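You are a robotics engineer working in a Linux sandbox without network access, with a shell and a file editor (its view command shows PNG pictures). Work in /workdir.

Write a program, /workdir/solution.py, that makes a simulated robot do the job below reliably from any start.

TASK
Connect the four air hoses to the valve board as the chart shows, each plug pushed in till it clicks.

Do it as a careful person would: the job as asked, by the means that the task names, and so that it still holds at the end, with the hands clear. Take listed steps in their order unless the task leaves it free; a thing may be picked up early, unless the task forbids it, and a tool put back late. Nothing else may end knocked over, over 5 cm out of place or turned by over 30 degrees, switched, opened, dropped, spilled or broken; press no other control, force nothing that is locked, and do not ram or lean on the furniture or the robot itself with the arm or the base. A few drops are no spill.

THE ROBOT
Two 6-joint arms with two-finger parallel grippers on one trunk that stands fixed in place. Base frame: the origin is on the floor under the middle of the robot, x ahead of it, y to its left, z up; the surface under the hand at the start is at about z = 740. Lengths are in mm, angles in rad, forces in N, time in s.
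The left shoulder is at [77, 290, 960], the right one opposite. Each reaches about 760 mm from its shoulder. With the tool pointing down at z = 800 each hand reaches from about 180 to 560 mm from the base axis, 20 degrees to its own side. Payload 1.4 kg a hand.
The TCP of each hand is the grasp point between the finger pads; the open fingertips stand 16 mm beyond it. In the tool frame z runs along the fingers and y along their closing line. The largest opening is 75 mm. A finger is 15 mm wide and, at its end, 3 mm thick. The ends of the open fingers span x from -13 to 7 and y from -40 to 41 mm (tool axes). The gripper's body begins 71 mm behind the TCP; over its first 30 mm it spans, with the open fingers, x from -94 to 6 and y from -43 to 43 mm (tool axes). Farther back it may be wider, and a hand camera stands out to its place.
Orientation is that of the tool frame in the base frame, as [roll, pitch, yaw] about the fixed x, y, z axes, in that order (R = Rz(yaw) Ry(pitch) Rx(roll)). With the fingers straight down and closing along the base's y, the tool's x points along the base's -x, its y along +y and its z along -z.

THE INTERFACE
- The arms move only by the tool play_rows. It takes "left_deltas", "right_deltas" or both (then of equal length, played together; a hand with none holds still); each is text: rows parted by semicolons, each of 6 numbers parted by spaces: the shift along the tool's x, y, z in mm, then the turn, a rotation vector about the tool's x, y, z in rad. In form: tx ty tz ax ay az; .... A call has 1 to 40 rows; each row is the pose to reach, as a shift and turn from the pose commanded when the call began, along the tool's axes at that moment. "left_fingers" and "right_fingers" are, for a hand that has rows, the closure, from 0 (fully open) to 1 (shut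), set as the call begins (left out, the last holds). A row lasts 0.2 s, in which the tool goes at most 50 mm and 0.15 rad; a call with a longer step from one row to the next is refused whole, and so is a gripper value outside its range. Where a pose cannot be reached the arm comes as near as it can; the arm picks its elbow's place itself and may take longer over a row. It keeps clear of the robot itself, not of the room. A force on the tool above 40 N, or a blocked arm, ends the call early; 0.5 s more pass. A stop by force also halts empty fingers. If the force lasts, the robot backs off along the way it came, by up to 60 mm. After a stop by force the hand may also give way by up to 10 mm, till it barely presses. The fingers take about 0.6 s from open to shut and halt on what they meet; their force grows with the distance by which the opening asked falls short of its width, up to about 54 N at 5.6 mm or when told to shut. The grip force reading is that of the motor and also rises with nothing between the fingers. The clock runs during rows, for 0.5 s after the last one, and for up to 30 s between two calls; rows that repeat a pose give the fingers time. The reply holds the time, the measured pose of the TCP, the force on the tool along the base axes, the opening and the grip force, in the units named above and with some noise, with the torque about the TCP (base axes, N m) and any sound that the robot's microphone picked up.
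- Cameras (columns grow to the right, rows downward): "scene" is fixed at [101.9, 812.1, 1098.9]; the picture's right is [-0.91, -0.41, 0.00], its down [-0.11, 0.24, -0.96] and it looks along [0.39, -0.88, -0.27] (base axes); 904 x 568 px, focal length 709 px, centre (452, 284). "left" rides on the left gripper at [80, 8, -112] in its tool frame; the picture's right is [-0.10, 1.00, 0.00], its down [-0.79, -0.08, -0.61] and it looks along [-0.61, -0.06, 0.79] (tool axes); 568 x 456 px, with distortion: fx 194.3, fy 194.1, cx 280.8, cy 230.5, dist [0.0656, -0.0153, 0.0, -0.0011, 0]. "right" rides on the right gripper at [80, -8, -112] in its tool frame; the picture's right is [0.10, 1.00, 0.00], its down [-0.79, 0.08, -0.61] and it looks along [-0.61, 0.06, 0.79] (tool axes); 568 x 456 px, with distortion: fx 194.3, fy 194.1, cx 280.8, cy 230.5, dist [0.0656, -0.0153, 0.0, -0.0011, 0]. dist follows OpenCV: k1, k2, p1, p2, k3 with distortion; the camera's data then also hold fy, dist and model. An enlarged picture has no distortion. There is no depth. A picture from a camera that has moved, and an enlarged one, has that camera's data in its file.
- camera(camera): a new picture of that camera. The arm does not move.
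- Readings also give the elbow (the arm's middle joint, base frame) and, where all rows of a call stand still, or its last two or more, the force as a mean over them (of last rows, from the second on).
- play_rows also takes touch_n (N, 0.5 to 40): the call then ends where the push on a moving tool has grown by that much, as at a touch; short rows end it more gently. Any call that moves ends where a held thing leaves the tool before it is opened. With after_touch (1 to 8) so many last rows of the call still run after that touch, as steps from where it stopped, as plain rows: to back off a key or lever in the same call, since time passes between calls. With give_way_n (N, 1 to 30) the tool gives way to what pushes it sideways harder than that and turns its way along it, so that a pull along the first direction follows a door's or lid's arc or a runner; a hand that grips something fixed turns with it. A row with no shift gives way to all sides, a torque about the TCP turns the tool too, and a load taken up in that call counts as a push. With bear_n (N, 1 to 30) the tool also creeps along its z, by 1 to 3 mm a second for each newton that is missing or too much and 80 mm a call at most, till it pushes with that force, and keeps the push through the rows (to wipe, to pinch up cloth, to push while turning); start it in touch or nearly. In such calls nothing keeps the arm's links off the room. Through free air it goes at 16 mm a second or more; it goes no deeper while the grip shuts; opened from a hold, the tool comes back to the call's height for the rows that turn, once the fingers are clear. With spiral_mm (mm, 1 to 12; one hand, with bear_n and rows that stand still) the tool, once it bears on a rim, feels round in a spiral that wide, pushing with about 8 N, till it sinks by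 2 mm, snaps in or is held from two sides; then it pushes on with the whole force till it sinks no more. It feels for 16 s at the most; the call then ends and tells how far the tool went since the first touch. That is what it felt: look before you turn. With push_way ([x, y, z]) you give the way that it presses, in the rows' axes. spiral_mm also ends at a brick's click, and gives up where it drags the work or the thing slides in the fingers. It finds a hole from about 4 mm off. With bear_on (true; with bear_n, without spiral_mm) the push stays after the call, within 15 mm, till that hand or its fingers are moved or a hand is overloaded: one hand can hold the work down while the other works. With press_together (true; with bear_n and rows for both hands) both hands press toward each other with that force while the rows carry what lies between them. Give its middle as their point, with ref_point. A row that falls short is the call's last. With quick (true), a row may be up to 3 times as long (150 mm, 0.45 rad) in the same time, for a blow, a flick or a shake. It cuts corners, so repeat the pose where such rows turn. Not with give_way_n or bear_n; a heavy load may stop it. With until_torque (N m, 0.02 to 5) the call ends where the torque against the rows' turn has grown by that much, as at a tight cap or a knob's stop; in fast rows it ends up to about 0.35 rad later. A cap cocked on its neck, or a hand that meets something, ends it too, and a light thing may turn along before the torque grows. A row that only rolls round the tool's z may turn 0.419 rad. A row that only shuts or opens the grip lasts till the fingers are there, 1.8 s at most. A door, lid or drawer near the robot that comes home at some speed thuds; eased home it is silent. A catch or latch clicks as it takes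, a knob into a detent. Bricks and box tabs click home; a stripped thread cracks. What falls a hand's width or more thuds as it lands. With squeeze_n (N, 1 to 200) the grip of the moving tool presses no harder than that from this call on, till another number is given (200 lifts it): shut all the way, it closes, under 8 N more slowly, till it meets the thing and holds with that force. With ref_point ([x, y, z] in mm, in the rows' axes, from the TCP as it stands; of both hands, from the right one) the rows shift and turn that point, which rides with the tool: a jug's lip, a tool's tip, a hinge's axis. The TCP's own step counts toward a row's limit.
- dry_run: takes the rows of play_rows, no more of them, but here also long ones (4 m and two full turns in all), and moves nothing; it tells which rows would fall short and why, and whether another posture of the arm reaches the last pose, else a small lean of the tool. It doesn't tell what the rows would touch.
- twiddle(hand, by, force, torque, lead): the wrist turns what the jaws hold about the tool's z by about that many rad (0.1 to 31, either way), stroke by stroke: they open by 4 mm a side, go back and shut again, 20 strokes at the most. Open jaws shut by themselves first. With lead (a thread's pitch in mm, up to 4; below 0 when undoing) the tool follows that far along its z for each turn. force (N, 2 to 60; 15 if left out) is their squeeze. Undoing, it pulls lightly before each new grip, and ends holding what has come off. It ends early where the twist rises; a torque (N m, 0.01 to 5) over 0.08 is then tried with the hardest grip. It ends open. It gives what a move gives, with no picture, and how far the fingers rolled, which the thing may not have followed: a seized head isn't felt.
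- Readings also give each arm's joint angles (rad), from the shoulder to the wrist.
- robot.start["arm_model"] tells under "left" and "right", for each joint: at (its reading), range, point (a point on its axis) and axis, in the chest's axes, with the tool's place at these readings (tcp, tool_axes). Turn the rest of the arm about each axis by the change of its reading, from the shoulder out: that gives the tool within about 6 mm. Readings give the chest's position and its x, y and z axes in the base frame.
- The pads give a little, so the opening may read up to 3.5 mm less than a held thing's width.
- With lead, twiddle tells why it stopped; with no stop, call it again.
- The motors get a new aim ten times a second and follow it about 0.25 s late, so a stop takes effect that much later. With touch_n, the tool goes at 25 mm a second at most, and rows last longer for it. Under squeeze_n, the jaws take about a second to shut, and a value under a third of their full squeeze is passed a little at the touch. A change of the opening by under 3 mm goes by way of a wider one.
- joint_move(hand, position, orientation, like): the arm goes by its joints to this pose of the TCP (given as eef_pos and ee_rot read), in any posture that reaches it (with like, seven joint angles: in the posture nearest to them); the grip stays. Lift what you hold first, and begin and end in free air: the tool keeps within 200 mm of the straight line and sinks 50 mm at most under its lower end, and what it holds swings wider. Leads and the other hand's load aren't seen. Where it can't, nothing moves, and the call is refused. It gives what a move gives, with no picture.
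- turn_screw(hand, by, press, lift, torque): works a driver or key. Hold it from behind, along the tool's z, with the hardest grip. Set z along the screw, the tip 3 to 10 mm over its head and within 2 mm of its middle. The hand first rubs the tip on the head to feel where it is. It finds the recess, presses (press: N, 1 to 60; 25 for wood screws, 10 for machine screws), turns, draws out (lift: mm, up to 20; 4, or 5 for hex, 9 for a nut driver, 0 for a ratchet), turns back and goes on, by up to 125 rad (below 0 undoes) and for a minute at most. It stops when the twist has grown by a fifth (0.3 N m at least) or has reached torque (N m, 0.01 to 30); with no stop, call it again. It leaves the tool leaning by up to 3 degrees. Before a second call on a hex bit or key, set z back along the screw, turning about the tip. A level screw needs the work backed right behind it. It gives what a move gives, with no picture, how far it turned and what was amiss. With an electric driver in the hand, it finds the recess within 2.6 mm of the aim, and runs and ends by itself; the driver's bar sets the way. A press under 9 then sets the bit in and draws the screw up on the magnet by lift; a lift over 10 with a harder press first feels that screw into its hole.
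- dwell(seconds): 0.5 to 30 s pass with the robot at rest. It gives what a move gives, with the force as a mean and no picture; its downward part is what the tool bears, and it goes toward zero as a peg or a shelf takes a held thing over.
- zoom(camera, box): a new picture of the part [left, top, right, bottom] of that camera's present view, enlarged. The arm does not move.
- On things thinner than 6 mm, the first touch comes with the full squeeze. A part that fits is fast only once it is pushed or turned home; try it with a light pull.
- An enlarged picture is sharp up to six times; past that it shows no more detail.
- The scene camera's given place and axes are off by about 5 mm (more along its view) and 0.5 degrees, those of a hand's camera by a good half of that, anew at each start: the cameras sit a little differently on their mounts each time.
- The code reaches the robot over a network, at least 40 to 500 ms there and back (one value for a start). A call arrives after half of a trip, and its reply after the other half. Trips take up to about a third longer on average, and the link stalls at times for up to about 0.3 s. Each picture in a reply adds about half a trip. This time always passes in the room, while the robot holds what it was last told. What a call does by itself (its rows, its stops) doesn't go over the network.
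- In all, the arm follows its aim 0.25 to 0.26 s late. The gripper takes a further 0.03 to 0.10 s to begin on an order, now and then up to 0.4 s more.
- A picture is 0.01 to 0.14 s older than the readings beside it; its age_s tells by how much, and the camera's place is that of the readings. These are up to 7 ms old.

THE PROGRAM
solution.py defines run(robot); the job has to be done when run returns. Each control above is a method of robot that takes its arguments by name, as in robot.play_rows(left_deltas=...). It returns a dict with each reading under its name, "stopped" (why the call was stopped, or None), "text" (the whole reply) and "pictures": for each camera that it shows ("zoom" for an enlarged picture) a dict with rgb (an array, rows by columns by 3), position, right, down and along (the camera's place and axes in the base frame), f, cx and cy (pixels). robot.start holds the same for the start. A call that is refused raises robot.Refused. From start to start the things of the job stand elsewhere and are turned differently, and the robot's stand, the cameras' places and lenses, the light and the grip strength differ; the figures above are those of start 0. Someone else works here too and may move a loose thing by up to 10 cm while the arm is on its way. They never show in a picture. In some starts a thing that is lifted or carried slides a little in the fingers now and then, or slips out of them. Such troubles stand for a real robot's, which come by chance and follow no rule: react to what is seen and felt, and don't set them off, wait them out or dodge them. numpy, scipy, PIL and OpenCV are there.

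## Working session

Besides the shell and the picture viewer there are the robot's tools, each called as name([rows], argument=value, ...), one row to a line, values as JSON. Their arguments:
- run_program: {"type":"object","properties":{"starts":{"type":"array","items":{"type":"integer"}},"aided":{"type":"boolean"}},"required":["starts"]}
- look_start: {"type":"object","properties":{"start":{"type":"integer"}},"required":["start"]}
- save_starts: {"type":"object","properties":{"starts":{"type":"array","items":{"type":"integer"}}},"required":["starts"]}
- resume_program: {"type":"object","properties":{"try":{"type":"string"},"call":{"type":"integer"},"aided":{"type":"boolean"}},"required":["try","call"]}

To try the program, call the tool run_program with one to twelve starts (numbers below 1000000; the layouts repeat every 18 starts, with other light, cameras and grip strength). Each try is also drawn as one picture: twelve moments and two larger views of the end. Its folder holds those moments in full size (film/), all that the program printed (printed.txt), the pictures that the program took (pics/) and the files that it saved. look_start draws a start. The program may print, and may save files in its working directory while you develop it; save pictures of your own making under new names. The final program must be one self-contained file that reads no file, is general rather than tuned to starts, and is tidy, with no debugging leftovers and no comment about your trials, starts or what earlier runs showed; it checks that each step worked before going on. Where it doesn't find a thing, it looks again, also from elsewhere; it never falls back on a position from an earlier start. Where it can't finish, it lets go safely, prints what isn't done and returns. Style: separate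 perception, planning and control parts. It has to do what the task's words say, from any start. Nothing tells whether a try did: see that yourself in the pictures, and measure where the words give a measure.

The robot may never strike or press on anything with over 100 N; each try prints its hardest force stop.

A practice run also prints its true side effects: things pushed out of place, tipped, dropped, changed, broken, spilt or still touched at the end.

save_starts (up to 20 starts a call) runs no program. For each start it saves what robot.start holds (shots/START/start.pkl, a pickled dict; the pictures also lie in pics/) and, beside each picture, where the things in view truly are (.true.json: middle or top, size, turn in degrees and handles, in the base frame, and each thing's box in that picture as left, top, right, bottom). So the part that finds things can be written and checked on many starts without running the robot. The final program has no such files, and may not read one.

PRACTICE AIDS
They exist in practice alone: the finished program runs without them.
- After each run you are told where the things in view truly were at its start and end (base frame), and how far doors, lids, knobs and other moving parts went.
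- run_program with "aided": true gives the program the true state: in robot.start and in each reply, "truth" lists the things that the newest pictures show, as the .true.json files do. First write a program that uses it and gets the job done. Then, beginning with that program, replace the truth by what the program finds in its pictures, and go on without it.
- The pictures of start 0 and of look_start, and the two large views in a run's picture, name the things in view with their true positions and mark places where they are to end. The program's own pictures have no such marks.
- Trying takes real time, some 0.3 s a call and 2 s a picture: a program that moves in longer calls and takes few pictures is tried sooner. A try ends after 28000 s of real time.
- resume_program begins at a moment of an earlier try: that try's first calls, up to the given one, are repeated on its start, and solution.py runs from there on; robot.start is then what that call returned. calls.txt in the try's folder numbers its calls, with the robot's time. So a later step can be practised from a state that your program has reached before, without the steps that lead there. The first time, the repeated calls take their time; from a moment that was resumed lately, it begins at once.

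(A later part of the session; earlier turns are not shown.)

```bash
    return silhouette(view, plug_at_port(port, SEATED_DEPTH))


def silhouette(view, plug):
    """The pixels that a plug's body and collar cover, with a little room round them."""
    corners = np.concatenate([1.25 * HEXAGON + [x, 0, 0] for x in (-BODY_HALF - 2, NUT_END)] +
                             [0.7 * HEXAGON + [COLLAR_END - 2, 0, 0]])
    pixels = np.clip(view.pixels(plug(corners)), -5000, 5000).astype(np.int32)
    return cv2.fillConvexPoly(np.zeros(view.rgb.shape[:2], np.uint8), cv2.convexHull(pixels), 1) > 0


@dataclass
class Sight:
    view: View
    colours: Colours


@dataclass
class Table:
    """What a round of pictures shows of the table."""
    sights: list
    plugs: list = field(default_factory=list)

    def cluttered(self, points, plug):
        """Which points lie in something coloured other than `plug`: all pictures that show them have to agree."""
        points = np.reshape(points, (-1, 1, 3))
        points = np.pad(points, ((0, -len(points) % 64), (0, 0), (0, 0)), "edge").reshape(-1, 64, 3), len(points)
        points, count = points
        agreed, seen = np.ones((len(COLOURS), *points.shape[:2]), bool), np.zeros(points.shape[:2], bool)
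        for sight in self.sights:
            view, pixels = sight.view, sight.view.pixels(points)
            hidden = silhouette(view, plug.pose) | sight.colours.black
            shown = view.shows(pixels) & (sample(hidden.astype(np.uint8), pixels) == 0)
            room = 2 * int(1.2 * view.f / np.linalg.norm(plug.pose.p - view.camera.p) + 0.5) + 1
            for row, colour in enumerate(COLOURS):
                mask = cv2.dilate(sight.colours.mask[colour].astype(np.uint8), np.ones((room, room), np.uint8))
                agreed[row] &= ~shown | (sample(mask, pixels) > 0)
            seen |= shown
        return (agreed.any(0) & seen).ravel()[:count]


TABLE_CORNERS = ((-265.0, -420.0), (40.0, 460.0))


def find_plugs(sights, colour, seated, count):
    """The `count` surest loose plugs of a colour, from all pictures together."""
    found = []
    for sight in sights:
        for plug in lying_plugs(sight.view, sight.colours, colour, *TABLE_CORNERS):
            at_port = sight.view.on_plane(sight.view.pixels(plug.pose.p), 2, PORT_Z)
            taken = any(np.linalg.norm(at_port - plug_at_port(port, SEATED_DEPTH).p) < 14 for port in seated)
            on_board = plug.pose.p[0] > PLATE_FRONT and plug.pose.p[1] < PLATE_HALF
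            if not taken and not on_board:
                found.append(plug)
    plugs = []
    for plug in sorted(found, key=lambda plug: -plug.quality):
        same = [other for other in plugs if np.linalg.norm(other.pose.p - plug.pose.p) < 14]
        if same:
            same[0].quality += plug.quality
        else:
            plugs.append(plug)
    return sorted(plugs, key=lambda plug: -plug.quality)[:count]


def refit_plug(sight, colour, guess, spread, starts):
    """The best fit of a plug from several starts about `guess`, with the share of its outline that was found."""
    fits = [fit_plug(sight.view, sight.colours, colour, guess, spread, np.array(start, float)) for start in starts]
    return Plug(colour, *max(fits, key=lambda result: result[1]))


def locate_port(view, port):
    """Where the picture shows a port's mouth, from the edge of its golden ring; None if too little of it shows."""
    gold, blue = goldness(view.rgb), view.rgb[..., 2].astype(np.float32)
    angles = np.radians(np.arange(-20, 201, 4))
    spokes = np.stack([np.zeros_like(angles), np.cos(angles), np.sin(angles)], 1)
    middle, rows = port_point(port), np.arange(len(angles))
    for reach in (5.0, 2.5, 1.0):
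        radii = RING_RADII[1] + np.arange(-reach - 1, reach + 1.01, 0.1)
        pixels = view.pixels(middle + spokes[:, None] * radii[:, None])
        golds, blues = (ndimage.gaussian_filter1d(sample(layer, pixels), 2, axis=1) for layer in (gold, blue))
        rim = (golds[:, :-20] > 0.12) & (golds[:, 20:] < 0.5 * golds[:, :-20]) & (blues[:, 20:] > 1.5 * blues[:, :-20])
        drop = np.where(rim, golds[:, 8:-12] - golds[:, 12:-8], 0)[:, ::-1]
        strong = (drop >= ndimage.maximum_filter1d(drop, 15, axis=1)) & (drop > 0.5 * drop.max(1, keepdims=True))
        good = strong.any(1) & view.shows(pixels).all(1)
        if good.sum() < 14:
            return None
        edge = (middle + spokes * radii[10:-10][::-1][strong.argmax(1), None])[good]
        shift, _, errors = fit(lambda s: (np.linalg.norm(edge - middle - [0, *s], axis=1) - RING_RADII[1]) / 0.15,
                               np.zeros(2), np.zeros(2), prior([4.0, 4.0]), POSE_STEPS[:2], 2 * reach)
        middle = middle + [0, *shift]
    return middle if (np.abs(errors) < 2).sum() >= 14 else None


# ======================================================================================================
# Perception: the chart
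# ======================================================================================================
def chart_dots(view, colours):
    """The chart's black dots as (pixel, colour of the line that hangs from it), in the upright picture."""
    light = colours.light[::-1, ::-1]
    masks = np.array([colours.mask[colour][::-1, ::-1] for colour in COLOURS])
    dark = (light < 0.5 * cv2.morphologyEx(light, cv2.MORPH_CLOSE, np.ones((31, 31), np.uint8))) & ~masks.any(0)
    depth = cv2.distanceTransform(dark.astype(np.uint8), cv2.DIST_L2, 5)
    blobs, count = ndimage.label((depth > 2.7) & (depth >= 0.8 * ndimage.maximum_filter(depth, 9)))
    dots = []
    for blob, box in enumerate(ndimage.find_objects(blobs), 1):
        rows, columns = np.nonzero(blobs[box] == blob)
        row, column = int(box[0].start + rows.mean()), int(box[1].start + columns.mean())
        radius = depth[box].max()
        below = masks[:, row + int(1.3 * radius):row + int(4 * radius), max(column - int(radius), 0):column + int(radius) + 1]
        if np.ptp(rows) < 2 * radius and np.ptp(columns) < 2 * radius and below.size:
            lengths = below.any(2).mean(1)
            if lengths.max() > 0.6:
                dots.append((np.array([column, row]), COLOURS[lengths.argmax()]))
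    return dots


def read_chart(view, colours):
    """The hose colour for each port, from the chart's row of dots, which runs as the ports do; None if unclear."""
    dots = sorted(chart_dots(view, colours), key=lambda dot: dot[0][0])
    for (first, _), (last, _) in itertools.combinations(dots, 2):
        if last[0] - first[0] < 100:
            continue
        across = unit((last - first)[::-1] * [1.0, -1.0])
        row = [colour for pixel, colour in dots if abs((pixel - first) @ across) < 4]
        if sorted(row) == sorted(COLOURS * 2):
            return row
    return None


E
python3 - <<'E'
s=open('/workdir/dev/d_plug.py').read()
s=s.replace('''        top = balanced.max(-1) + 12
''','''        top = balanced.max(-1) + 12
        self.black = top < 12 + 0.3 * np.percentile(self.light, 80)
''')
open('/workdir/dev/d_plug.py','w').write(s)
E
cat > g_plan.py <<'E'
# ======================================================================================================
# Planning
# ======================================================================================================
@dataclass
class Grip:
    """A way to take a lying plug: the tool's pose in the plug's level frame, and the way in."""
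    lean: float
    roll: float
    skew: float
    gap: float
    tool: Pose
    up: np.ndarray
    cost: float

    @property
    def turned_back(self):
        return abs(self.skew) > np.pi / 2


def make_grip(lean, roll, skew):
    """Angles in degrees: fingers leaning along the plug, tipped to its side, and askew to it (shutting turns it)."""
    askew = abs((skew + 90) % 180 - 90)
    cost = ((lean - 35) / 14) ** 2 * (abs(skew) < 90) + (roll / 15) ** 2 + (askew / 17) ** 2
    lean, roll, skew, askew = np.radians([lean, roll, skew, askew])
    gap = 2 * HEX_CORNER / np.cos(askew) + 19 * np.tan(askew) + 9.5
    depth = (HEX_FLAT - (gap / 2 + 1) * abs(np.sin(roll))) / np.cos(roll)
    tipped = Pose(np.zeros(3), turn([0, 0, skew]) @ turn([roll, 0, 0]))
    upright = tool_pose([-1.0, 0, -depth], 0, lean)
    return Grip(lean, roll, skew, gap, tipped @ upright.moved(-upright.R @ FINGER_TIP), tipped.R[:, 2], cost)


LEANS = (35, 28, 42)
PLUGGING_GRIPS = [make_grip(*angles) for angles in
                  itertools.product(LEANS, (0, 8, -8, 16, -16), (0, 8, -8, 16, -16, 24, -24))]
LAYING_GRIPS = [make_grip(*angles) for angles in
                itertools.product((0, 15, 28), (0, 10, -10, 18, -18), (0, 15, -15, 180, 165, -165))]
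HOVER = 70.0


def hand_points(gap):
    """Points on the outside of the fingers, the gripper's body and the camera, in the tool's frame."""
    z = np.linspace(FINGER_DEPTHS[0], FINGER_DEPTHS[-1], 12)
    front, thickness = (np.interp(z, FINGER_DEPTHS, sizes) for sizes in (FINGER_FRONTS, FINGER_THICKNESS))
    fingers = [np.c_[FINGER_TIP[0] + (front - FINGER_TIP[0]) * share, side * (gap / 2 + 2 + (thickness - 2) * width), z]
               for share, width in ((0, 1), (0.5, 0.7), (1, 0)) for side in (-1, 1)]
    body = list(itertools.product(np.linspace(-94, 6, 6), (-43, 43), (-74, -101)))
    camera = CAMERA_MIDDLE + CAMERA_HALF * np.array(list(itertools.product((-1, 0, 1), repeat=3)))
    return np.concatenate([*fingers, body, camera])


def fixtures(seated):
    """Boxes, as lowest and highest corner, round the board, what stands beside and behind it, and seated plugs."""
    boxes = [((0, -PLATE_HALF, -50), (70, PLATE_HALF, BLOCK_TOP)), ((10, -92, -50), (70, 92, 102)),
             ((PLATE_FRONT, -PLATE_HALF - 8, -50), (80, PLATE_HALF + 8, PLATE_TOP)),
             ((-5, -700, -50), (200, -250, 55)), ((55, -700, -50), (300, 700, 120)), ((85, -700, -50), (300, 700, 300))]
    boxes += [((-40, PORT_Y[port] - 9, PORT_Z - 9), (0, PORT_Y[port] + 9, PORT_Z + 9)) for port in seated]
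    return np.array(boxes, float)


def clearance(points, boxes):
    """The least distance from each set of points to the boxes; below zero inside one."""
    beyond = np.maximum(boxes[:, 0] - points[..., None, :], points[..., None, :] - boxes[:, 1])
    distance = np.linalg.norm(np.maximum(beyond, 0), axis=-1) + np.minimum(beyond.max(-1), 0)
    return distance.min((-1, -2))


def finger_room(grip):
    """Points of the room that the fingers pass on their way down and in, in the plug's level frame."""
    across = np.linspace(HEX_CORNER + 2.5, grip.gap / 2 + 3, 4)
    points = np.array(list(itertools.product((-9, -4, 1, 6, 11), np.r_[across, -across], (-5, 2, 10, 20, 32))), float)
    return points @ turn([0, 0, grip.skew]).T + np.outer(points[:, 2], [*grip.up[:2], 0])


@dataclass
class Step:
    """Take a plug with an arm, and either push it into a port or lay it down at a better place."""
    arm: object
    plug: Plug
    grip: Grip
    cost: float
    port: int = None
    place: Pose = None


class Planner:
    """Chooses the next step from what lies where, what each arm can reach and what has failed so far."""

    def __init__(self, arms, chart):
        self.arms, self.chart = arms, chart
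        self.seated, self.failures = set(), []
        self.middle = {arm.hand: arm.model.solve(tool_pose([-110, 40 * arm.side, 40], 0, 0.5), arm.chain.zero)[0]
                       for arm in arms}
        self.pushers = {(arm.hand, port) for arm in arms for port in range(len(PORT_Y)) if self.can_push(arm, port)}

    def reaches(self, arm, poses, margin=0.05):
        return arm.model.solve(poses, self.middle[arm.hand], margin)[1] < 1

    def can_push(self, arm, port):
        poses = [plug_at_port(port, SEATED_DEPTH + 25) @ make_grip(lean, 0, 0).tool for lean in LEANS]
        return PORT_Y[port] * arm.side > -100 and self.reaches(arm, stack(poses)).all()

    def open_ports(self, colour):
        return [port for port, wanted in enumerate(self.chart) if wanted == colour and port not in self.seated]

    def grip_costs(self, arm, plug, grips, table=None):
        """What speaks against each grip: awkward angles, a narrow pass by the board, and things under the fingers."""
        level = plug.pose.levelled()
        tools = level @ stack([grip.tool for grip in grips])
        ups = np.array([grip.up for grip in grips]) @ level.R.T
        hands = np.array([tools[i](hand_points(grip.gap)) for i, grip in enumerate(grips)])
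        room = np.min([clearance(hands + height * ups[:, None], fixtures(self.seated)) for height in (0, 18, 36)], 0)
        costs = np.array([grip.cost for grip in grips]) + (np.clip(8 - room, 0, None) / 4) ** 2
        usable = np.flatnonzero(room > 0)
        for height, margin in ((0, 0.05), (HOVER, 0.035)):
            if len(usable):
                usable = usable[self.reaches(arm, tools.moved(height * ups)[usable], margin)]
        if table is not None and len(usable):
            points = level(np.array([finger_room(grips[i]) for i in usable]))
            blocked = table.cluttered(points, plug).reshape(points.shape[:2])
            for other in table.plugs:
                if np.linalg.norm(other.pose.p - plug.pose.p) > 12:
                    blocked |= np.linalg.norm(points - other.pose([18, 0, 0]), axis=-1) < 11
            costs[usable] += 2.5 * np.sqrt(blocked.sum(1) / 4)
        return np.where(np.isin(np.arange(len(grips)), usable), costs, np.inf)

    def best_grip(self, arm, plug, grips, table=None):
        costs = self.grip_costs(arm, plug, grips, table)
        for hand, colour, place, grip in self.failures:
            if (hand, colour) == (arm.hand, plug.colour) and np.linalg.norm(place - plug.pose.p) < 40:
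                costs += [1.0 + (other is grip) for other in grips]
        return grips[costs.argmin()], costs.min()

    def second_end_cost(self, other, port, last_port):
        """How hard the hose's other plug will be to take, once the hose has drawn it towards `port`."""
        way = (other.pose.p - port_point(port))[:2]
        drawn = max(np.linalg.norm(way) - HOSE_SPAN, 0)
        x, y = other.pose.p[:2] - drawn * unit(way)
        plug = Plug(other.colour, flat_pose(min(x, -min(drawn, 80)), y, HEX_FLAT, other.pose.heading), 1)
        costs = [self.best_grip(arm, plug, PLUGGING_GRIPS)[1] for arm in self.arms if (arm.hand, last_port) in self.pushers]
        return min([5.0, *costs])

    def plugging_steps(self, table):
        for plug, arm in itertools.product(table.plugs, self.arms):
            ports = self.open_ports(plug.colour)
            grip, cost = self.best_grip(arm, plug, PLUGGING_GRIPS, table)
            others = [other for other in table.plugs if other.colour == plug.colour and other is not plug]
            for port in ports:
                if np.isinf(cost) or (arm.hand, port) not in self.pushers:
                    continue
                outlook = min(-plug.pose.p[0], 110) / 25
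                if len(ports) == 1:
                    outlook += 1.0
                elif others:
                    last_port = sum(ports) - port
                    crossed = (others[0].pose.p[1] - plug.pose.p[1]) * (PORT_Y[last_port] - PORT_Y[port]) < 0
                    outlook += 2.0 * crossed + 0.6 * self.second_end_cost(others[0], port, last_port)
                else:
                    outlook += 4.0
                yield Step(arm, plug, grip, cost + outlook, port=port)

    def places(self, plug, table):
        """Places from which a plug could be taken to its port with ease, and what speaks against each."""
        ports = self.open_ports(plug.colour)
        places = stack([flat_pose(x, y, HEX_FLAT, plug.pose.heading + swing) for x, y, swing in itertools.product(
            (-80, -110, -140, -170), np.arange(-240, 281, 40), np.radians(np.arange(-75, 76, 25)))])
        plain = places @ make_grip(35, 0, 0).tool
        handy = np.any([self.reaches(arm, plain, 0.3) for arm in self.arms
                        if any((arm.hand, port) in self.pushers for port in ports)], 0)
        for port in self.seated:
            if self.chart[port] == plug.colour:
                handy &= np.linalg.norm(places.p - port_point(port), axis=1) < HOSE_SPAN
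        places = places[handy]
        around = np.array(list(itertools.product(np.arange(-14, 30, 4), np.arange(-20, 21, 4), (-5, 10))), float)
        points = np.array([places[i](around) for i in range(len(places.p))]).reshape(-1, len(around), 3)
        clutter = table.cluttered(points, plug).reshape(points.shape[:2]).sum(1) if len(points) else 0
        shift, swing = places.p - plug.pose.p, np.abs(wrap(places.heading - plug.pose.heading))
        backward = np.clip(-shift @ plug.pose.R[:, 0], 0, None)
        return places, np.sqrt(clutter / 4) + np.linalg.norm(shift, axis=1) / 120 + backward / 150 + 0.7 * swing

    def laying_steps(self, plug, table):
        places, drawbacks = self.places(plug, table)
        for arm, turned_back in itertools.product(self.arms, (False, True)):
            grip, cost = self.best_grip(arm, plug, [g for g in LAYING_GRIPS if g.turned_back == turned_back], table)
            if np.isfinite(cost) and len(drawbacks):
                tools = places @ make_grip(np.degrees(grip.lean), 0, 180 * turned_back).tool
                total = np.where(self.reaches(arm, tools), drawbacks, np.inf)
                yield Step(arm, plug, grip, 8.0 + cost + total.min(), place=places[total.argmin()])

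    def next_step(self, table):
        steps = list(self.plugging_steps(table))
        if not steps or min(step.cost for step in steps) > 8.5:
            steps += [step for plug in table.plugs for step in self.laying_steps(plug, table)]
        return min((step for step in steps if np.isfinite(step.cost)), key=lambda step: step.cost, default=None)


E
cat > i_job.py <<'E'
# ======================================================================================================
# Control: the job
# ======================================================================================================
# Poses for the left hand (the right one mirrors them): x, y, z of the TCP, heading and lean in degrees.
PARKED = (-200, 390, 240, 0, 0)
BOARD_LOOKS = ((-135, 20, 190, 0, 25), (-135, 20, 190, 0, 45), (-145, 180, 160, -25, 35), (-135, -100, 160, 25, 35),
               (-75, 120, 120, 0, 35), (-75, -60, 120, 0, 35), (-125, -50, 130, 45, 35), (-175, 100, 250, 0, 0),
               (-125, 50, 130, -60, 35))
CHART_LOOKS = ((-125, 20, 290, 0, 52), (-125, 120, 290, 0, 52), (-125, 120, 230, 35, 45), (-125, -20, 230, -45, 45))
TABLE_LOOKS = {"left": ((-190, 170, 240, 0, 0), (-110, 250, 200, 0, 0), (-200, 130, 170, 0, 5)),
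               "right": ((-110, 170, 230, 0, 0), (-190, 250, 200, 0, 0), (-120, 130, 170, 0, -5))}
HELD_SPREAD = (6.0, 2.5, 5.0, 0.5, 0.25, 0.06)
PUSH_FORCES = np.arange(7.5, 31, 2.5)


class Setback(Exception):
    """A step went wrong; the job goes on from a new look at the table."""


def require(condition, trouble):
    if not condition:
        raise Setback(trouble)


def posed(arm, x, y, z, heading, lean):
    return tool_pose([x, y * arm.side, z], np.radians(heading) * arm.side, np.radians(lean))


class Job:
    def __init__(self, robot):
        self.link = Link(robot)
        self.arms = [Arm(self.link, hand) for hand in HANDS]
        self.tints, self.planner = {}, None

    def sight(self, arm, point, zoom):
        view = arm.look(point, zoom)[0]
        return Sight(view, Colours(view.rgb, self.tints[arm.hand]))

    def park(self, arm):
        for _ in range(3):
            if arm.travel(posed(arm, *PARKED)):
                return

    # Getting one's bearings
    def calibrate(self, arm):
        """Look at the board from many postures to learn where the arm and its camera truly are."""
        for shift in (0, 40, -40):
            for x, y, *rest in BOARD_LOOKS:
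                known = len(arm.model.sightings)
                pose = posed(arm, x, y + shift, *rest) if known else posed(arm, x - 40, y + shift, 220, *rest[1:])
                if not arm.travel(pose, gap=0):
                    continue
                eye = arm.model.camera(arm.posture()).p
                ahead = eye[1] - 0.5 * eye[0] * np.tan(pose.heading)
                view, q = arm.look([-20, np.clip(ahead, -120, 120), 40], 1.7 if known else 1.4)
                fix = (track_board(view) if known > 3 else None) or find_board(view)
                if fix is not None:
                    arm.model.learn(q, fix)
                    if arm.hand not in self.tints:
                        self.tints[arm.hand] = table_tint(fix.view)
            if len(arm.model.sightings) >= 7:
                return
        raise Setback(f"the {arm.hand} hand's camera doesn't find the valve board")

    def find_chart(self, arm):
        for look in CHART_LOOKS:
            arm.travel(posed(arm, *look), gap=0)
            for y, zoom in ((0, 2.3), (70, 2.8), (-70, 2.8)):
                sight = self.sight(arm, [190, y, 150], zoom)
                chart = read_chart(sight.view, sight.colours)
                if chart is not None:
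                    return chart
        return None

    def prepare(self):
        chart = None
        for arm in self.arms:
            self.park(arm)
        for arm in self.arms:
            self.calibrate(arm)
            chart = chart or self.find_chart(arm)
            self.park(arm)
        require(chart, "the chart can't be read")
        self.planner = Planner(self.arms, chart)
        print("Chart:", ", ".join(f"{name} {colour}" for name, colour in zip(PORT_NAMES, chart)))

    def survey(self, first_round=0):
        """Look at the table from above with both hands, and again from elsewhere while a plug is missing."""
        table = Table([])
        for turn_ in range(first_round, first_round + 3):
            for arm in self.arms:
                arm.travel(posed(arm, *TABLE_LOOKS[arm.hand][turn_ % 3]), gap=0)
            for arm, y in itertools.product(self.arms, (200, -130)):
                table.sights.append(self.sight(arm, [-115, y * arm.side, 0], 2.3))
            wanted = {colour: len(self.planner.open_ports(colour)) for colour in COLOURS}
            table.plugs = [plug for colour, count in wanted.items() if count
                           for plug in find_plugs(table.sights, colour, self.planner.seated, count)]
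            if len(table.plugs) == sum(wanted.values()):
                break
        return table

    # Handling a plug
    def look_at_plug(self, arm, plug, zoom):
        """The plug as a close picture shows it, and that picture."""
        sight = self.sight(arm, plug.pose.p, zoom)
        seen = refit_plug(sight, plug.colour, plug.pose.levelled(), (6.0, 6.0, 4.0, 0.3, 0.15, 0.3), [np.zeros(6)])
        if seen.quality < 0.7:
            near = lying_plugs(sight.view, sight.colours, plug.colour, plug.pose.p[:2] - 45, plug.pose.p[:2] + 45,
                               (6.0, 6.0, 5.0, 0.3, 0.15, 0.4))
            seen = max([seen, *near], key=lambda other: other.quality)
        require(seen.quality > 0.45, f"the {plug.colour} plug isn't where it was")
        return seen, sight

    def pick(self, step, table):
        """Take the step's plug and lift it; returns its pose in the tool's frame."""
        arm, plug, grip = step.arm, step.plug, step.grip
        grips = PLUGGING_GRIPS if step.place is None else [g for g in LAYING_GRIPS if g.turned_back == grip.turned_back]

        def above(height):
            level = plug.pose.levelled()
            return (level @ grip.tool).moved(level.R @ grip.up * height)

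        require(arm.travel(above(HOVER), gap=48), "the way to the plug is barred")
        plug, sight = self.look_at_plug(arm, plug, 3.2)
        require(np.linalg.norm(plug.pose.p - step.plug.pose.p) < 25, f"the {plug.colour} plug has moved")
        grip, cost = self.planner.best_grip(arm, plug, grips, Table(table.sights + [sight], table.plugs))
        require(np.isfinite(cost), f"the {plug.colour} plug can't be taken as it lies")
        step.grip = grip
        require(arm.move(above(26), step=20.0, gap=grip.gap + 6), "the way to the plug is barred")
        plug = self.look_at_plug(arm, plug, 4.0)[0]
        DBG('pick', arm, plug, grip, cost)
        require(arm.move(above(17), gap=grip.gap) and arm.settle(above(17), FINGER_TIP, [1.3, 1.3, 4]),
                "the way to the plug is barred")
        sink = 3.5 + max(plug.pose.p[2] - HEX_FLAT - 1.5, 0)
        require(arm.move(above(-sink), step=4.0, free=False), "the fingers don't get down to the plug")
        DBG('down', arm, above(0))
        arm.set_gap(0)
        DBG('shut', arm, above(0))
        require(arm.holds_plug, f"the fingers missed the {plug.colour} plug")
        upright = make_grip(np.degrees(grip.lean), 0, 180 * grip.turned_back).tool.inverse()
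        held = Pose((arm.tool.inverse()(plug.pose.p)) * [1, 0, 1], upright.R @ turn([-grip.roll, 0, 0]))
        require(arm.move(above(25), above(HOVER), step=12.0) and arm.holds_plug, f"the {plug.colour} plug slipped out")
        return held

    def look_in_hand(self, arm, colour, held, point, zoom):
        """The held plug's pose in the tool's frame, and the picture that shows it."""
        sight = self.sight(arm, point, zoom)
        in_hand = Sight(sight.view.seen_from(arm.model.seat()), sight.colours)
        plug = refit_plug(in_hand, colour, held, HELD_SPREAD, [np.zeros(6)])
        if plug.quality < 0.72:
            starts = [(x, 0, z, roll, pitch, 0) for x, z in ((0, 0), (0, -3), (0, 3), (-5, 0), (5, 0))
                      for roll in (0, 0.35, -0.35) for pitch in (0, -0.2)]
            plug = refit_plug(in_hand, colour, held, HELD_SPREAD, starts)
        DBG('held', plug, held)
        require(plug.quality > 0.45, f"the {colour} plug sits badly in the fingers")
        return plug.pose, sight.view

    @staticmethod
    def upright_tool(plug, held):
        """The tool's pose that puts the held plug on the axis of `plug`, with the fingers closing level."""
        tool = plug @ held.inverse()
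        side = plug.R.T @ tool.R[:, 1]
        return plug @ Pose(np.zeros(3), turn([-np.arctan(side[2] / side[1]), 0, 0])) @ held.inverse()

    def enter(self, arm, port, colour, held):
        """Lead the pin into the port's mouth; returns the plug's pose in the tool's frame."""
        def tool_at(depth):
            return self.upright_tool(plug_at_port(port, depth).moved(shift), held)

        shift = np.zeros(3)
        for dy, dz in ((0, 0), (0, 0), (0, 1.5), (0, -1.5), (1.5, 0), (-1.5, 0), (0, 3), (0, -3)):
            require(arm.move(tool_at(-12), step=12.0) and arm.holds_plug, f"the {colour} plug slipped out")
            held, view = self.look_in_hand(arm, colour, held, arm.tool(held([20, 0, 3])), 5.0)
            mouth = locate_port(view, port)
            shift = (0 if mouth is None else mouth - port_point(port)) + np.array([0, dy, dz])
            room = clearance(tool_at(SEATED_DEPTH)(hand_points(2 * HEX_CORNER)), fixtures(()))
            DBG('mouth', mouth, shift, room)
            require(room > 1 and self.planner.reaches(arm, tool_at(SEATED_DEPTH)), f"the {colour} plug has slid too far")
            tip = held(PIN_TIP)
            require(arm.settle(tool_at(-3.5), tip, [1.5, 0.7, 0.7], 8), f"the {colour} plug slipped out")
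            DBG('tip', arm, held, tool_at(0))
            for depth in (0.0, 3.0, 6.0):
                require(arm.move(tool_at(depth), step=2.0, free=False), f"the {colour} plug slipped out")
                DBG('tip', arm, held, tool_at(0))
            require(arm.press(tool_at(6.0), tip, [5.0, 0, 0]) and arm.holds_plug, f"the {colour} plug slipped out")
            DBG('tip', arm, held, tool_at(0))
            if arm.tool(tip)[0] > 5.0:
                return held
        raise Setback(f"the {colour} plug doesn't go into {PORT_NAMES[port]}")

    def push_home(self, arm, port, held):
        """Push along the plug, harder step by step, till it clicks; True if it did."""
        tip, clicks = held(PIN_TIP), self.link.clicks
        line = (arm.tool(tip) - port_point(port)) * [0, 1, 1]
        pose = self.upright_tool(plug_at_port(port, SEATED_DEPTH).moved(line), held)
        for force in PUSH_FORCES:
            pushed = arm.press(pose, tip, [force, 0, 0])
            DBG('push', force, arm, held, pose)
            astray = np.abs(pose.step_to(arm.tool)[1:]) > [9, 9, 0.15, 0.12, 0.12]
            if self.link.clicks > clicks or not pushed or astray.any():
                break
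        arm.press(pose, tip, [2.0, 0, 0])
        return self.link.clicks > clicks

    def let_go(self, arm):
        """Open the fingers a little and draw them up and back, clear of what they held."""
        arm.play([arm.posture()])
        arm.set_gap(max(arm.reading("finger_gap") + 10, 27))
        tool = arm.tool
        back = min(-45 - tool.p[0], 0)
        arm.move(tool.moved([0.3 * back, 0, 25]), tool.moved([back, 0, max(115 - tool.p[2], 25)]), step=15.0)

    def plug_in(self, step, held):
        arm, port, colour = step.arm, step.port, step.plug.colour
        lifted, before = arm.tool, self.upright_tool(plug_at_port(port, -45).moved([0, 0, 30]), held)
        way = [lifted.moved([min(-70 - lifted.p[0], 0), 0, 0]), before]
        require(arm.move(*way, step=22.0) and arm.holds_plug, f"the {colour} plug slipped out")
        for _ in range(3):
            held = self.enter(arm, port, colour, held)
            if self.push_home(arm, port, held):
                self.planner.seated.add(port)
                return self.let_go(arm)
        raise Setback(f"the {colour} plug doesn't click into {PORT_NAMES[port]}")

    def lay_down(self, arm, place, held):
        tool = self.upright_tool(place, held)
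        over = tool.moved([0, 0, HOVER - 10])
        if arm.move(over, step=20.0) and arm.holds_plug:
            arm.move(tool.moved([0, 0, 15]), tool.moved([0, 0, -1]), step=10.0, free=False)
        self.let_go(arm)

    def set_aside(self, arm):
        """Put down whatever the fingers still hold, on the table before the board."""
        if arm.reading("finger_gap") > 2 and arm.reading("gripper_force") > 10:
            tool = arm.tool
            lowest = (tool.R @ FINGER_TIP)[2]
            if tool.p[2] + lowest > 12:
                back = tool.moved([min(-50 - tool.p[0], 0), 0, 0])
                aside = back.moved([min(-100 - back.p[0], 0), 0, 0])
                arm.move(back, aside, aside.moved([0, 0, 1 - lowest - aside.p[2]]), step=12.0, free=False)
        self.let_go(arm)

    def take_step(self, step, table):
        self.park(self.arms[1 - self.arms.index(step.arm)])
        try:
            held = self.pick(step, table)
            if step.place is None:
                self.plug_in(step, held)
                print(f"The {step.plug.colour} hose has clicked into {PORT_NAMES[step.port]}.")
            else:
                self.lay_down(step.arm, step.place, held)
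                print(f"A {step.plug.colour} plug has been laid within better reach.")
        except Setback as setback:
            print(f"Setback: {setback}.")
            self.planner.failures.append((step.arm.hand, step.plug.colour, step.plug.pose.p, step.grip))
            self.set_aside(step.arm)
        self.park(step.arm)

    def connect_all(self):
        idle = 0
        for _ in range(24):
            if len(self.planner.seated) == len(PORT_Y) or idle == 2:
                return
            table = self.survey(idle)
            step = self.planner.next_step(table)
            DBG('plan', table, step)
            idle = idle + 1 if step is None else 0
            if step is not None:
                self.take_step(step, table)

    def finish(self):
        for arm in self.arms:
            self.park(arm)
        left = [name for port, name in enumerate(PORT_NAMES) if self.planner is None or port not in self.planner.seated]
        print("Not done: no plug has clicked into " + ", ".join(left) if left else "All four hoses are connected.")


def run(robot):
    job = Job(robot)
    try:
        job.prepare()
        job.connect_all()
    except Setback as setback:
        print(f"Stopping: {setback}.")
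    job.finish()
E
cat > z_dbg.py <<'E'


import pickle, time
class Recorder:
    def __init__(s, robot):
        s.robot = robot; s.start = robot.start; s.Refused = robot.Refused; s.log = [('start', {}, robot.start)]; s.notes = []
    def __getattr__(s, name):
        def call(**kw):
            try: r = getattr(s.robot, name)(**kw)
            except s.Refused as e:
                LOG('REFUSED', name, str(e)[:300]); raise
            s.log.append((name, kw, r))
            extra = [l for l in r['text'].split('\n') if (not l.startswith(('left_', 'right_', 'left j', 'right j', 'chest', 'clock', 'truth', 'stops so')) and name not in ('zoom', 'camera')) or l.startswith('heard')]
            if extra: LOG('  TEXT', ' | '.join(extra)[:300])
            return r
        return call
def LOG(*a):
    print(len(REC.log) - 1, *a, file=LOGF, flush=True)
def DBG(kind, *a):
    d = np.degrees
    if kind == 'plan':
        table, s = a
        LOG('PLUGS', ' '.join(f'{p.colour[0]}({p.pose.p[0]:.0f},{p.pose.p[1]:.0f},{d(p.pose.heading):.0f};{p.quality:.1f})' for p in table.plugs), 'cpu %.0f real %.0f' % (time.process_time(), time.time() - T0))
        if s: LOG('STEP', s.arm.hand, s.plug.colour, s.plug.pose.p.round(), 'port', s.port is not None and PORT_NAMES[s.port], 'place', s.place and (s.place.p.round(), d(s.place.heading).round()), 'grip', d([s.grip.lean, s.grip.roll, s.grip.skew]).round(), 'cost %.1f' % s.cost)
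        REC.notes.append((len(REC.log) - 1, 'plan', [(p.colour, p.pose.p, p.pose.R) for p in table.plugs], sorted(JOB.planner.seated), {a.hand: a.model.values for a in JOB.arms}, JOB.tints))
    elif kind == 'pick':
        arm, p, g, c = a; LOG('  pick', p.pose.p, d(turn_of(p.pose.levelled().R.T @ p.pose.R))[:2], 'h %.0f q %.2f' % (d(p.pose.heading), p.quality), 'grip', d([g.lean, g.roll, g.skew]).round(), 'cost %.1f' % c)
    elif kind in ('down', 'shut'):
        arm, pose = a; e = pose.step_to(arm.tool); LOG('  ' + kind, e[:3], d(e[3:]), 'F', arm.reading('contact_force'), 'gap', arm.reading('finger_gap'), arm.reading('gripper_force'))
    elif kind == 'held':
        p, h = a; e = h.inverse() @ p.pose; LOG('  held', p.pose.p, 'change', e.p, d(turn_of(e.R)), 'q %.2f' % p.quality)
        REC.notes.append((len(REC.log) - 1, 'held', p.colour, p.pose.p, p.pose.R, h.p, h.R))
    elif kind == 'tip':
        arm, held, pose = a; t = held(PIN_TIP); LOG('    tip', arm.tool(t) - pose(t), 'F', arm.reading('contact_force'))
    elif kind == 'push':
        f, arm, held, pose = a; t = held(PIN_TIP); LOG('    push', f, arm.tool(t) - pose(t), d(pose.step_to(arm.tool)[3:]), 'F', arm.reading('contact_force'))
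    else: LOG('  ' + kind, *a)
_run, _init, _print = run, Job.__init__, print
def _jobinit(self, robot):
    global JOB
    JOB = self; _init(self, robot)
Job.__init__ = _jobinit
def print(*a, **k):
    _print(*a, **k)
    if not k: LOG('>>', *a)
def run(robot):
    global REC, LOGF, T0
    np.set_printoptions(precision=1, suppress=True, linewidth=200)
    REC = Recorder(robot); LOGF = open('dbg.txt', 'w'); T0 = time.time()
    try:
        _run(REC); REC.camera(camera='scene')
    finally:
        pickle.dump(REC.log, open('log.pkl', 'wb')); pickle.dump(REC.notes, open('notes.pkl', 'wb'))
E
cat > build.sh <<'E'
#!/bin/bash
cd /workdir/dev
M="a_head.py b_view.py c_board.py d_plug.py d2_sense.py e_arm.py g_plan.py h_arm.py i_job.py"
if [ "$1" = final ]; then cat $M | grep -v '^ *DBG(' > ../solution.py; else cat $M z_dbg.py $@ > ../solution.py; fi
python3 -m pyflakes ../solution.py 2>/dev/null | grep -v DBG; python3 -m py_compile ../solution.py
E
chmod +x build.sh; ./build.sh
sed -i "s/for f in ('a_head','b_view','c_board','d_plug','e_arm','dbg')/for f in ('a_head','b_view','c_board','d_plug','d2_sense','e_arm','g_plan','h_arm','i_job','dbg')/; s/,-.1)\[0\]/)[0]/" ld.py
python3 - <<'E'
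exec(open('/workdir/dev/ld.py').read())
s=pickle.load(open('/workdir/shots/0/start.pkl','rb'))
class R: start=s
j=Job(R); t=time.time(); P=Planner(j.arms,['red','blue','blue','red','yellow','green','green','yellow']); print(sorted(P.pushers),time.time()-t)
for a in j.arms:
    for l in (PARKED,)+BOARD_LOOKS+CHART_LOOKS+TABLE_LOOKS[a.hand]:
        if not P.reaches(a,posed(a,*l)): print(a.hand,l,'no',a.model.solve(posed(a,*l),P.middle[a.hand]))
for x in (-25,-35,-45,-80,-130,-180):
    out=''
    for y in (50,100,150,200,250,300):
        for a in j.arms:
            t=time.time(); g,c=P.best_grip(a,Plug('red',flat_pose(x,y,7.25,np.pi/2),1),PLUGGING_GRIPS)
            out+=('%4.1f(%2.0f,%3.0f,%3.0f)'%(c,*np.degrees([g.lean,g.roll,g.skew])) if np.isfinite(c) else '       -        ')
        out+='|'
    print(x,out)
print(time.time()-t)
E
```

```text
[('left', 0), ('left', 1), ('left', 2), ('left', 3), ('left', 4), ('left', 5), ('right', 2), ('right', 3), ('right', 4), ('right', 5), ('right', 6), ('right', 7)] 0.020811080932617188
-25  4.1(35,-16,-24) 1.9(28,-16,  0)| 3.3(35, -8,-16) 1.9(28,-16,  0)| 2.5(28,-16, -8) 1.9(28,-16,  0)| 2.3(35,-16, -8) 1.9(28,-16,  0)| 1.4(35,-16, -8) 1.6(42,-16, -8)| 0.2(35,  0, -8)       -        |
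-35  2.1(35,  0,-24) 0.5(35, -8, -8)| 1.4(28, -8,-16) 0.5(35, -8, -8)| 0.8(28, -8, -8) 0.5(35, -8, -8)| 0.5(35, -8, -8) 0.5(35, -8, -8)| 0.5(35, -8, -8) 0.8(42, -8, -8)| 0.0(35,  0,  0)       -        |
-45  2.0(35,  0,-24) 0.2(35,  0, -8)| 0.9(35,  0,-16) 0.2(35,  0, -8)| 0.5(28,  0, -8) 0.2(35,  0, -8)| 0.2(35,  0, -8) 0.2(35,  0, -8)| 0.2(35,  0, -8) 0.5(42, -8,  0)| 0.0(35,  0,  0)       -        |
-80  2.0(35,  0,-24) 0.0(35,  0,  0)| 1.1(28,  0,-16) 0.0(35,  0,  0)| 0.5(28,  0, -8) 0.0(35,  0,  0)| 0.2(35,  0, -8) 0.0(35,  0,  0)| 0.0(35,  0,  0) 0.2(42,  0,  0)| 0.0(35,  0,  0)       -        |
-130  2.5(28,  8,-24) 0.0(35,  0,  0)| 2.0(35,  0,-24) 0.0(35,  0,  0)| 1.1(28,  0,-16) 0.0(35,  0,  0)| 0.5(28,  0, -8) 0.0(35,  0,  0)| 0.2(35,  0, -8) 0.0(35,  0,  0)| 0.0(35,  0,  0) 0.5(42, -8,  0)|
-180        -         0.0(35,  0,  0)| 2.5(28,  8,-24) 0.0(35,  0,  0)| 1.4(28,  8,-16) 0.0(35,  0,  0)| 0.8(28,  8, -8) 0.0(35,  0,  0)| 0.2(35,  0, -8) 0.0(35,  0,  0)| 0.0(35,  0,  0) 0.2(42,  0,  0)|
0.07404470443725586
```

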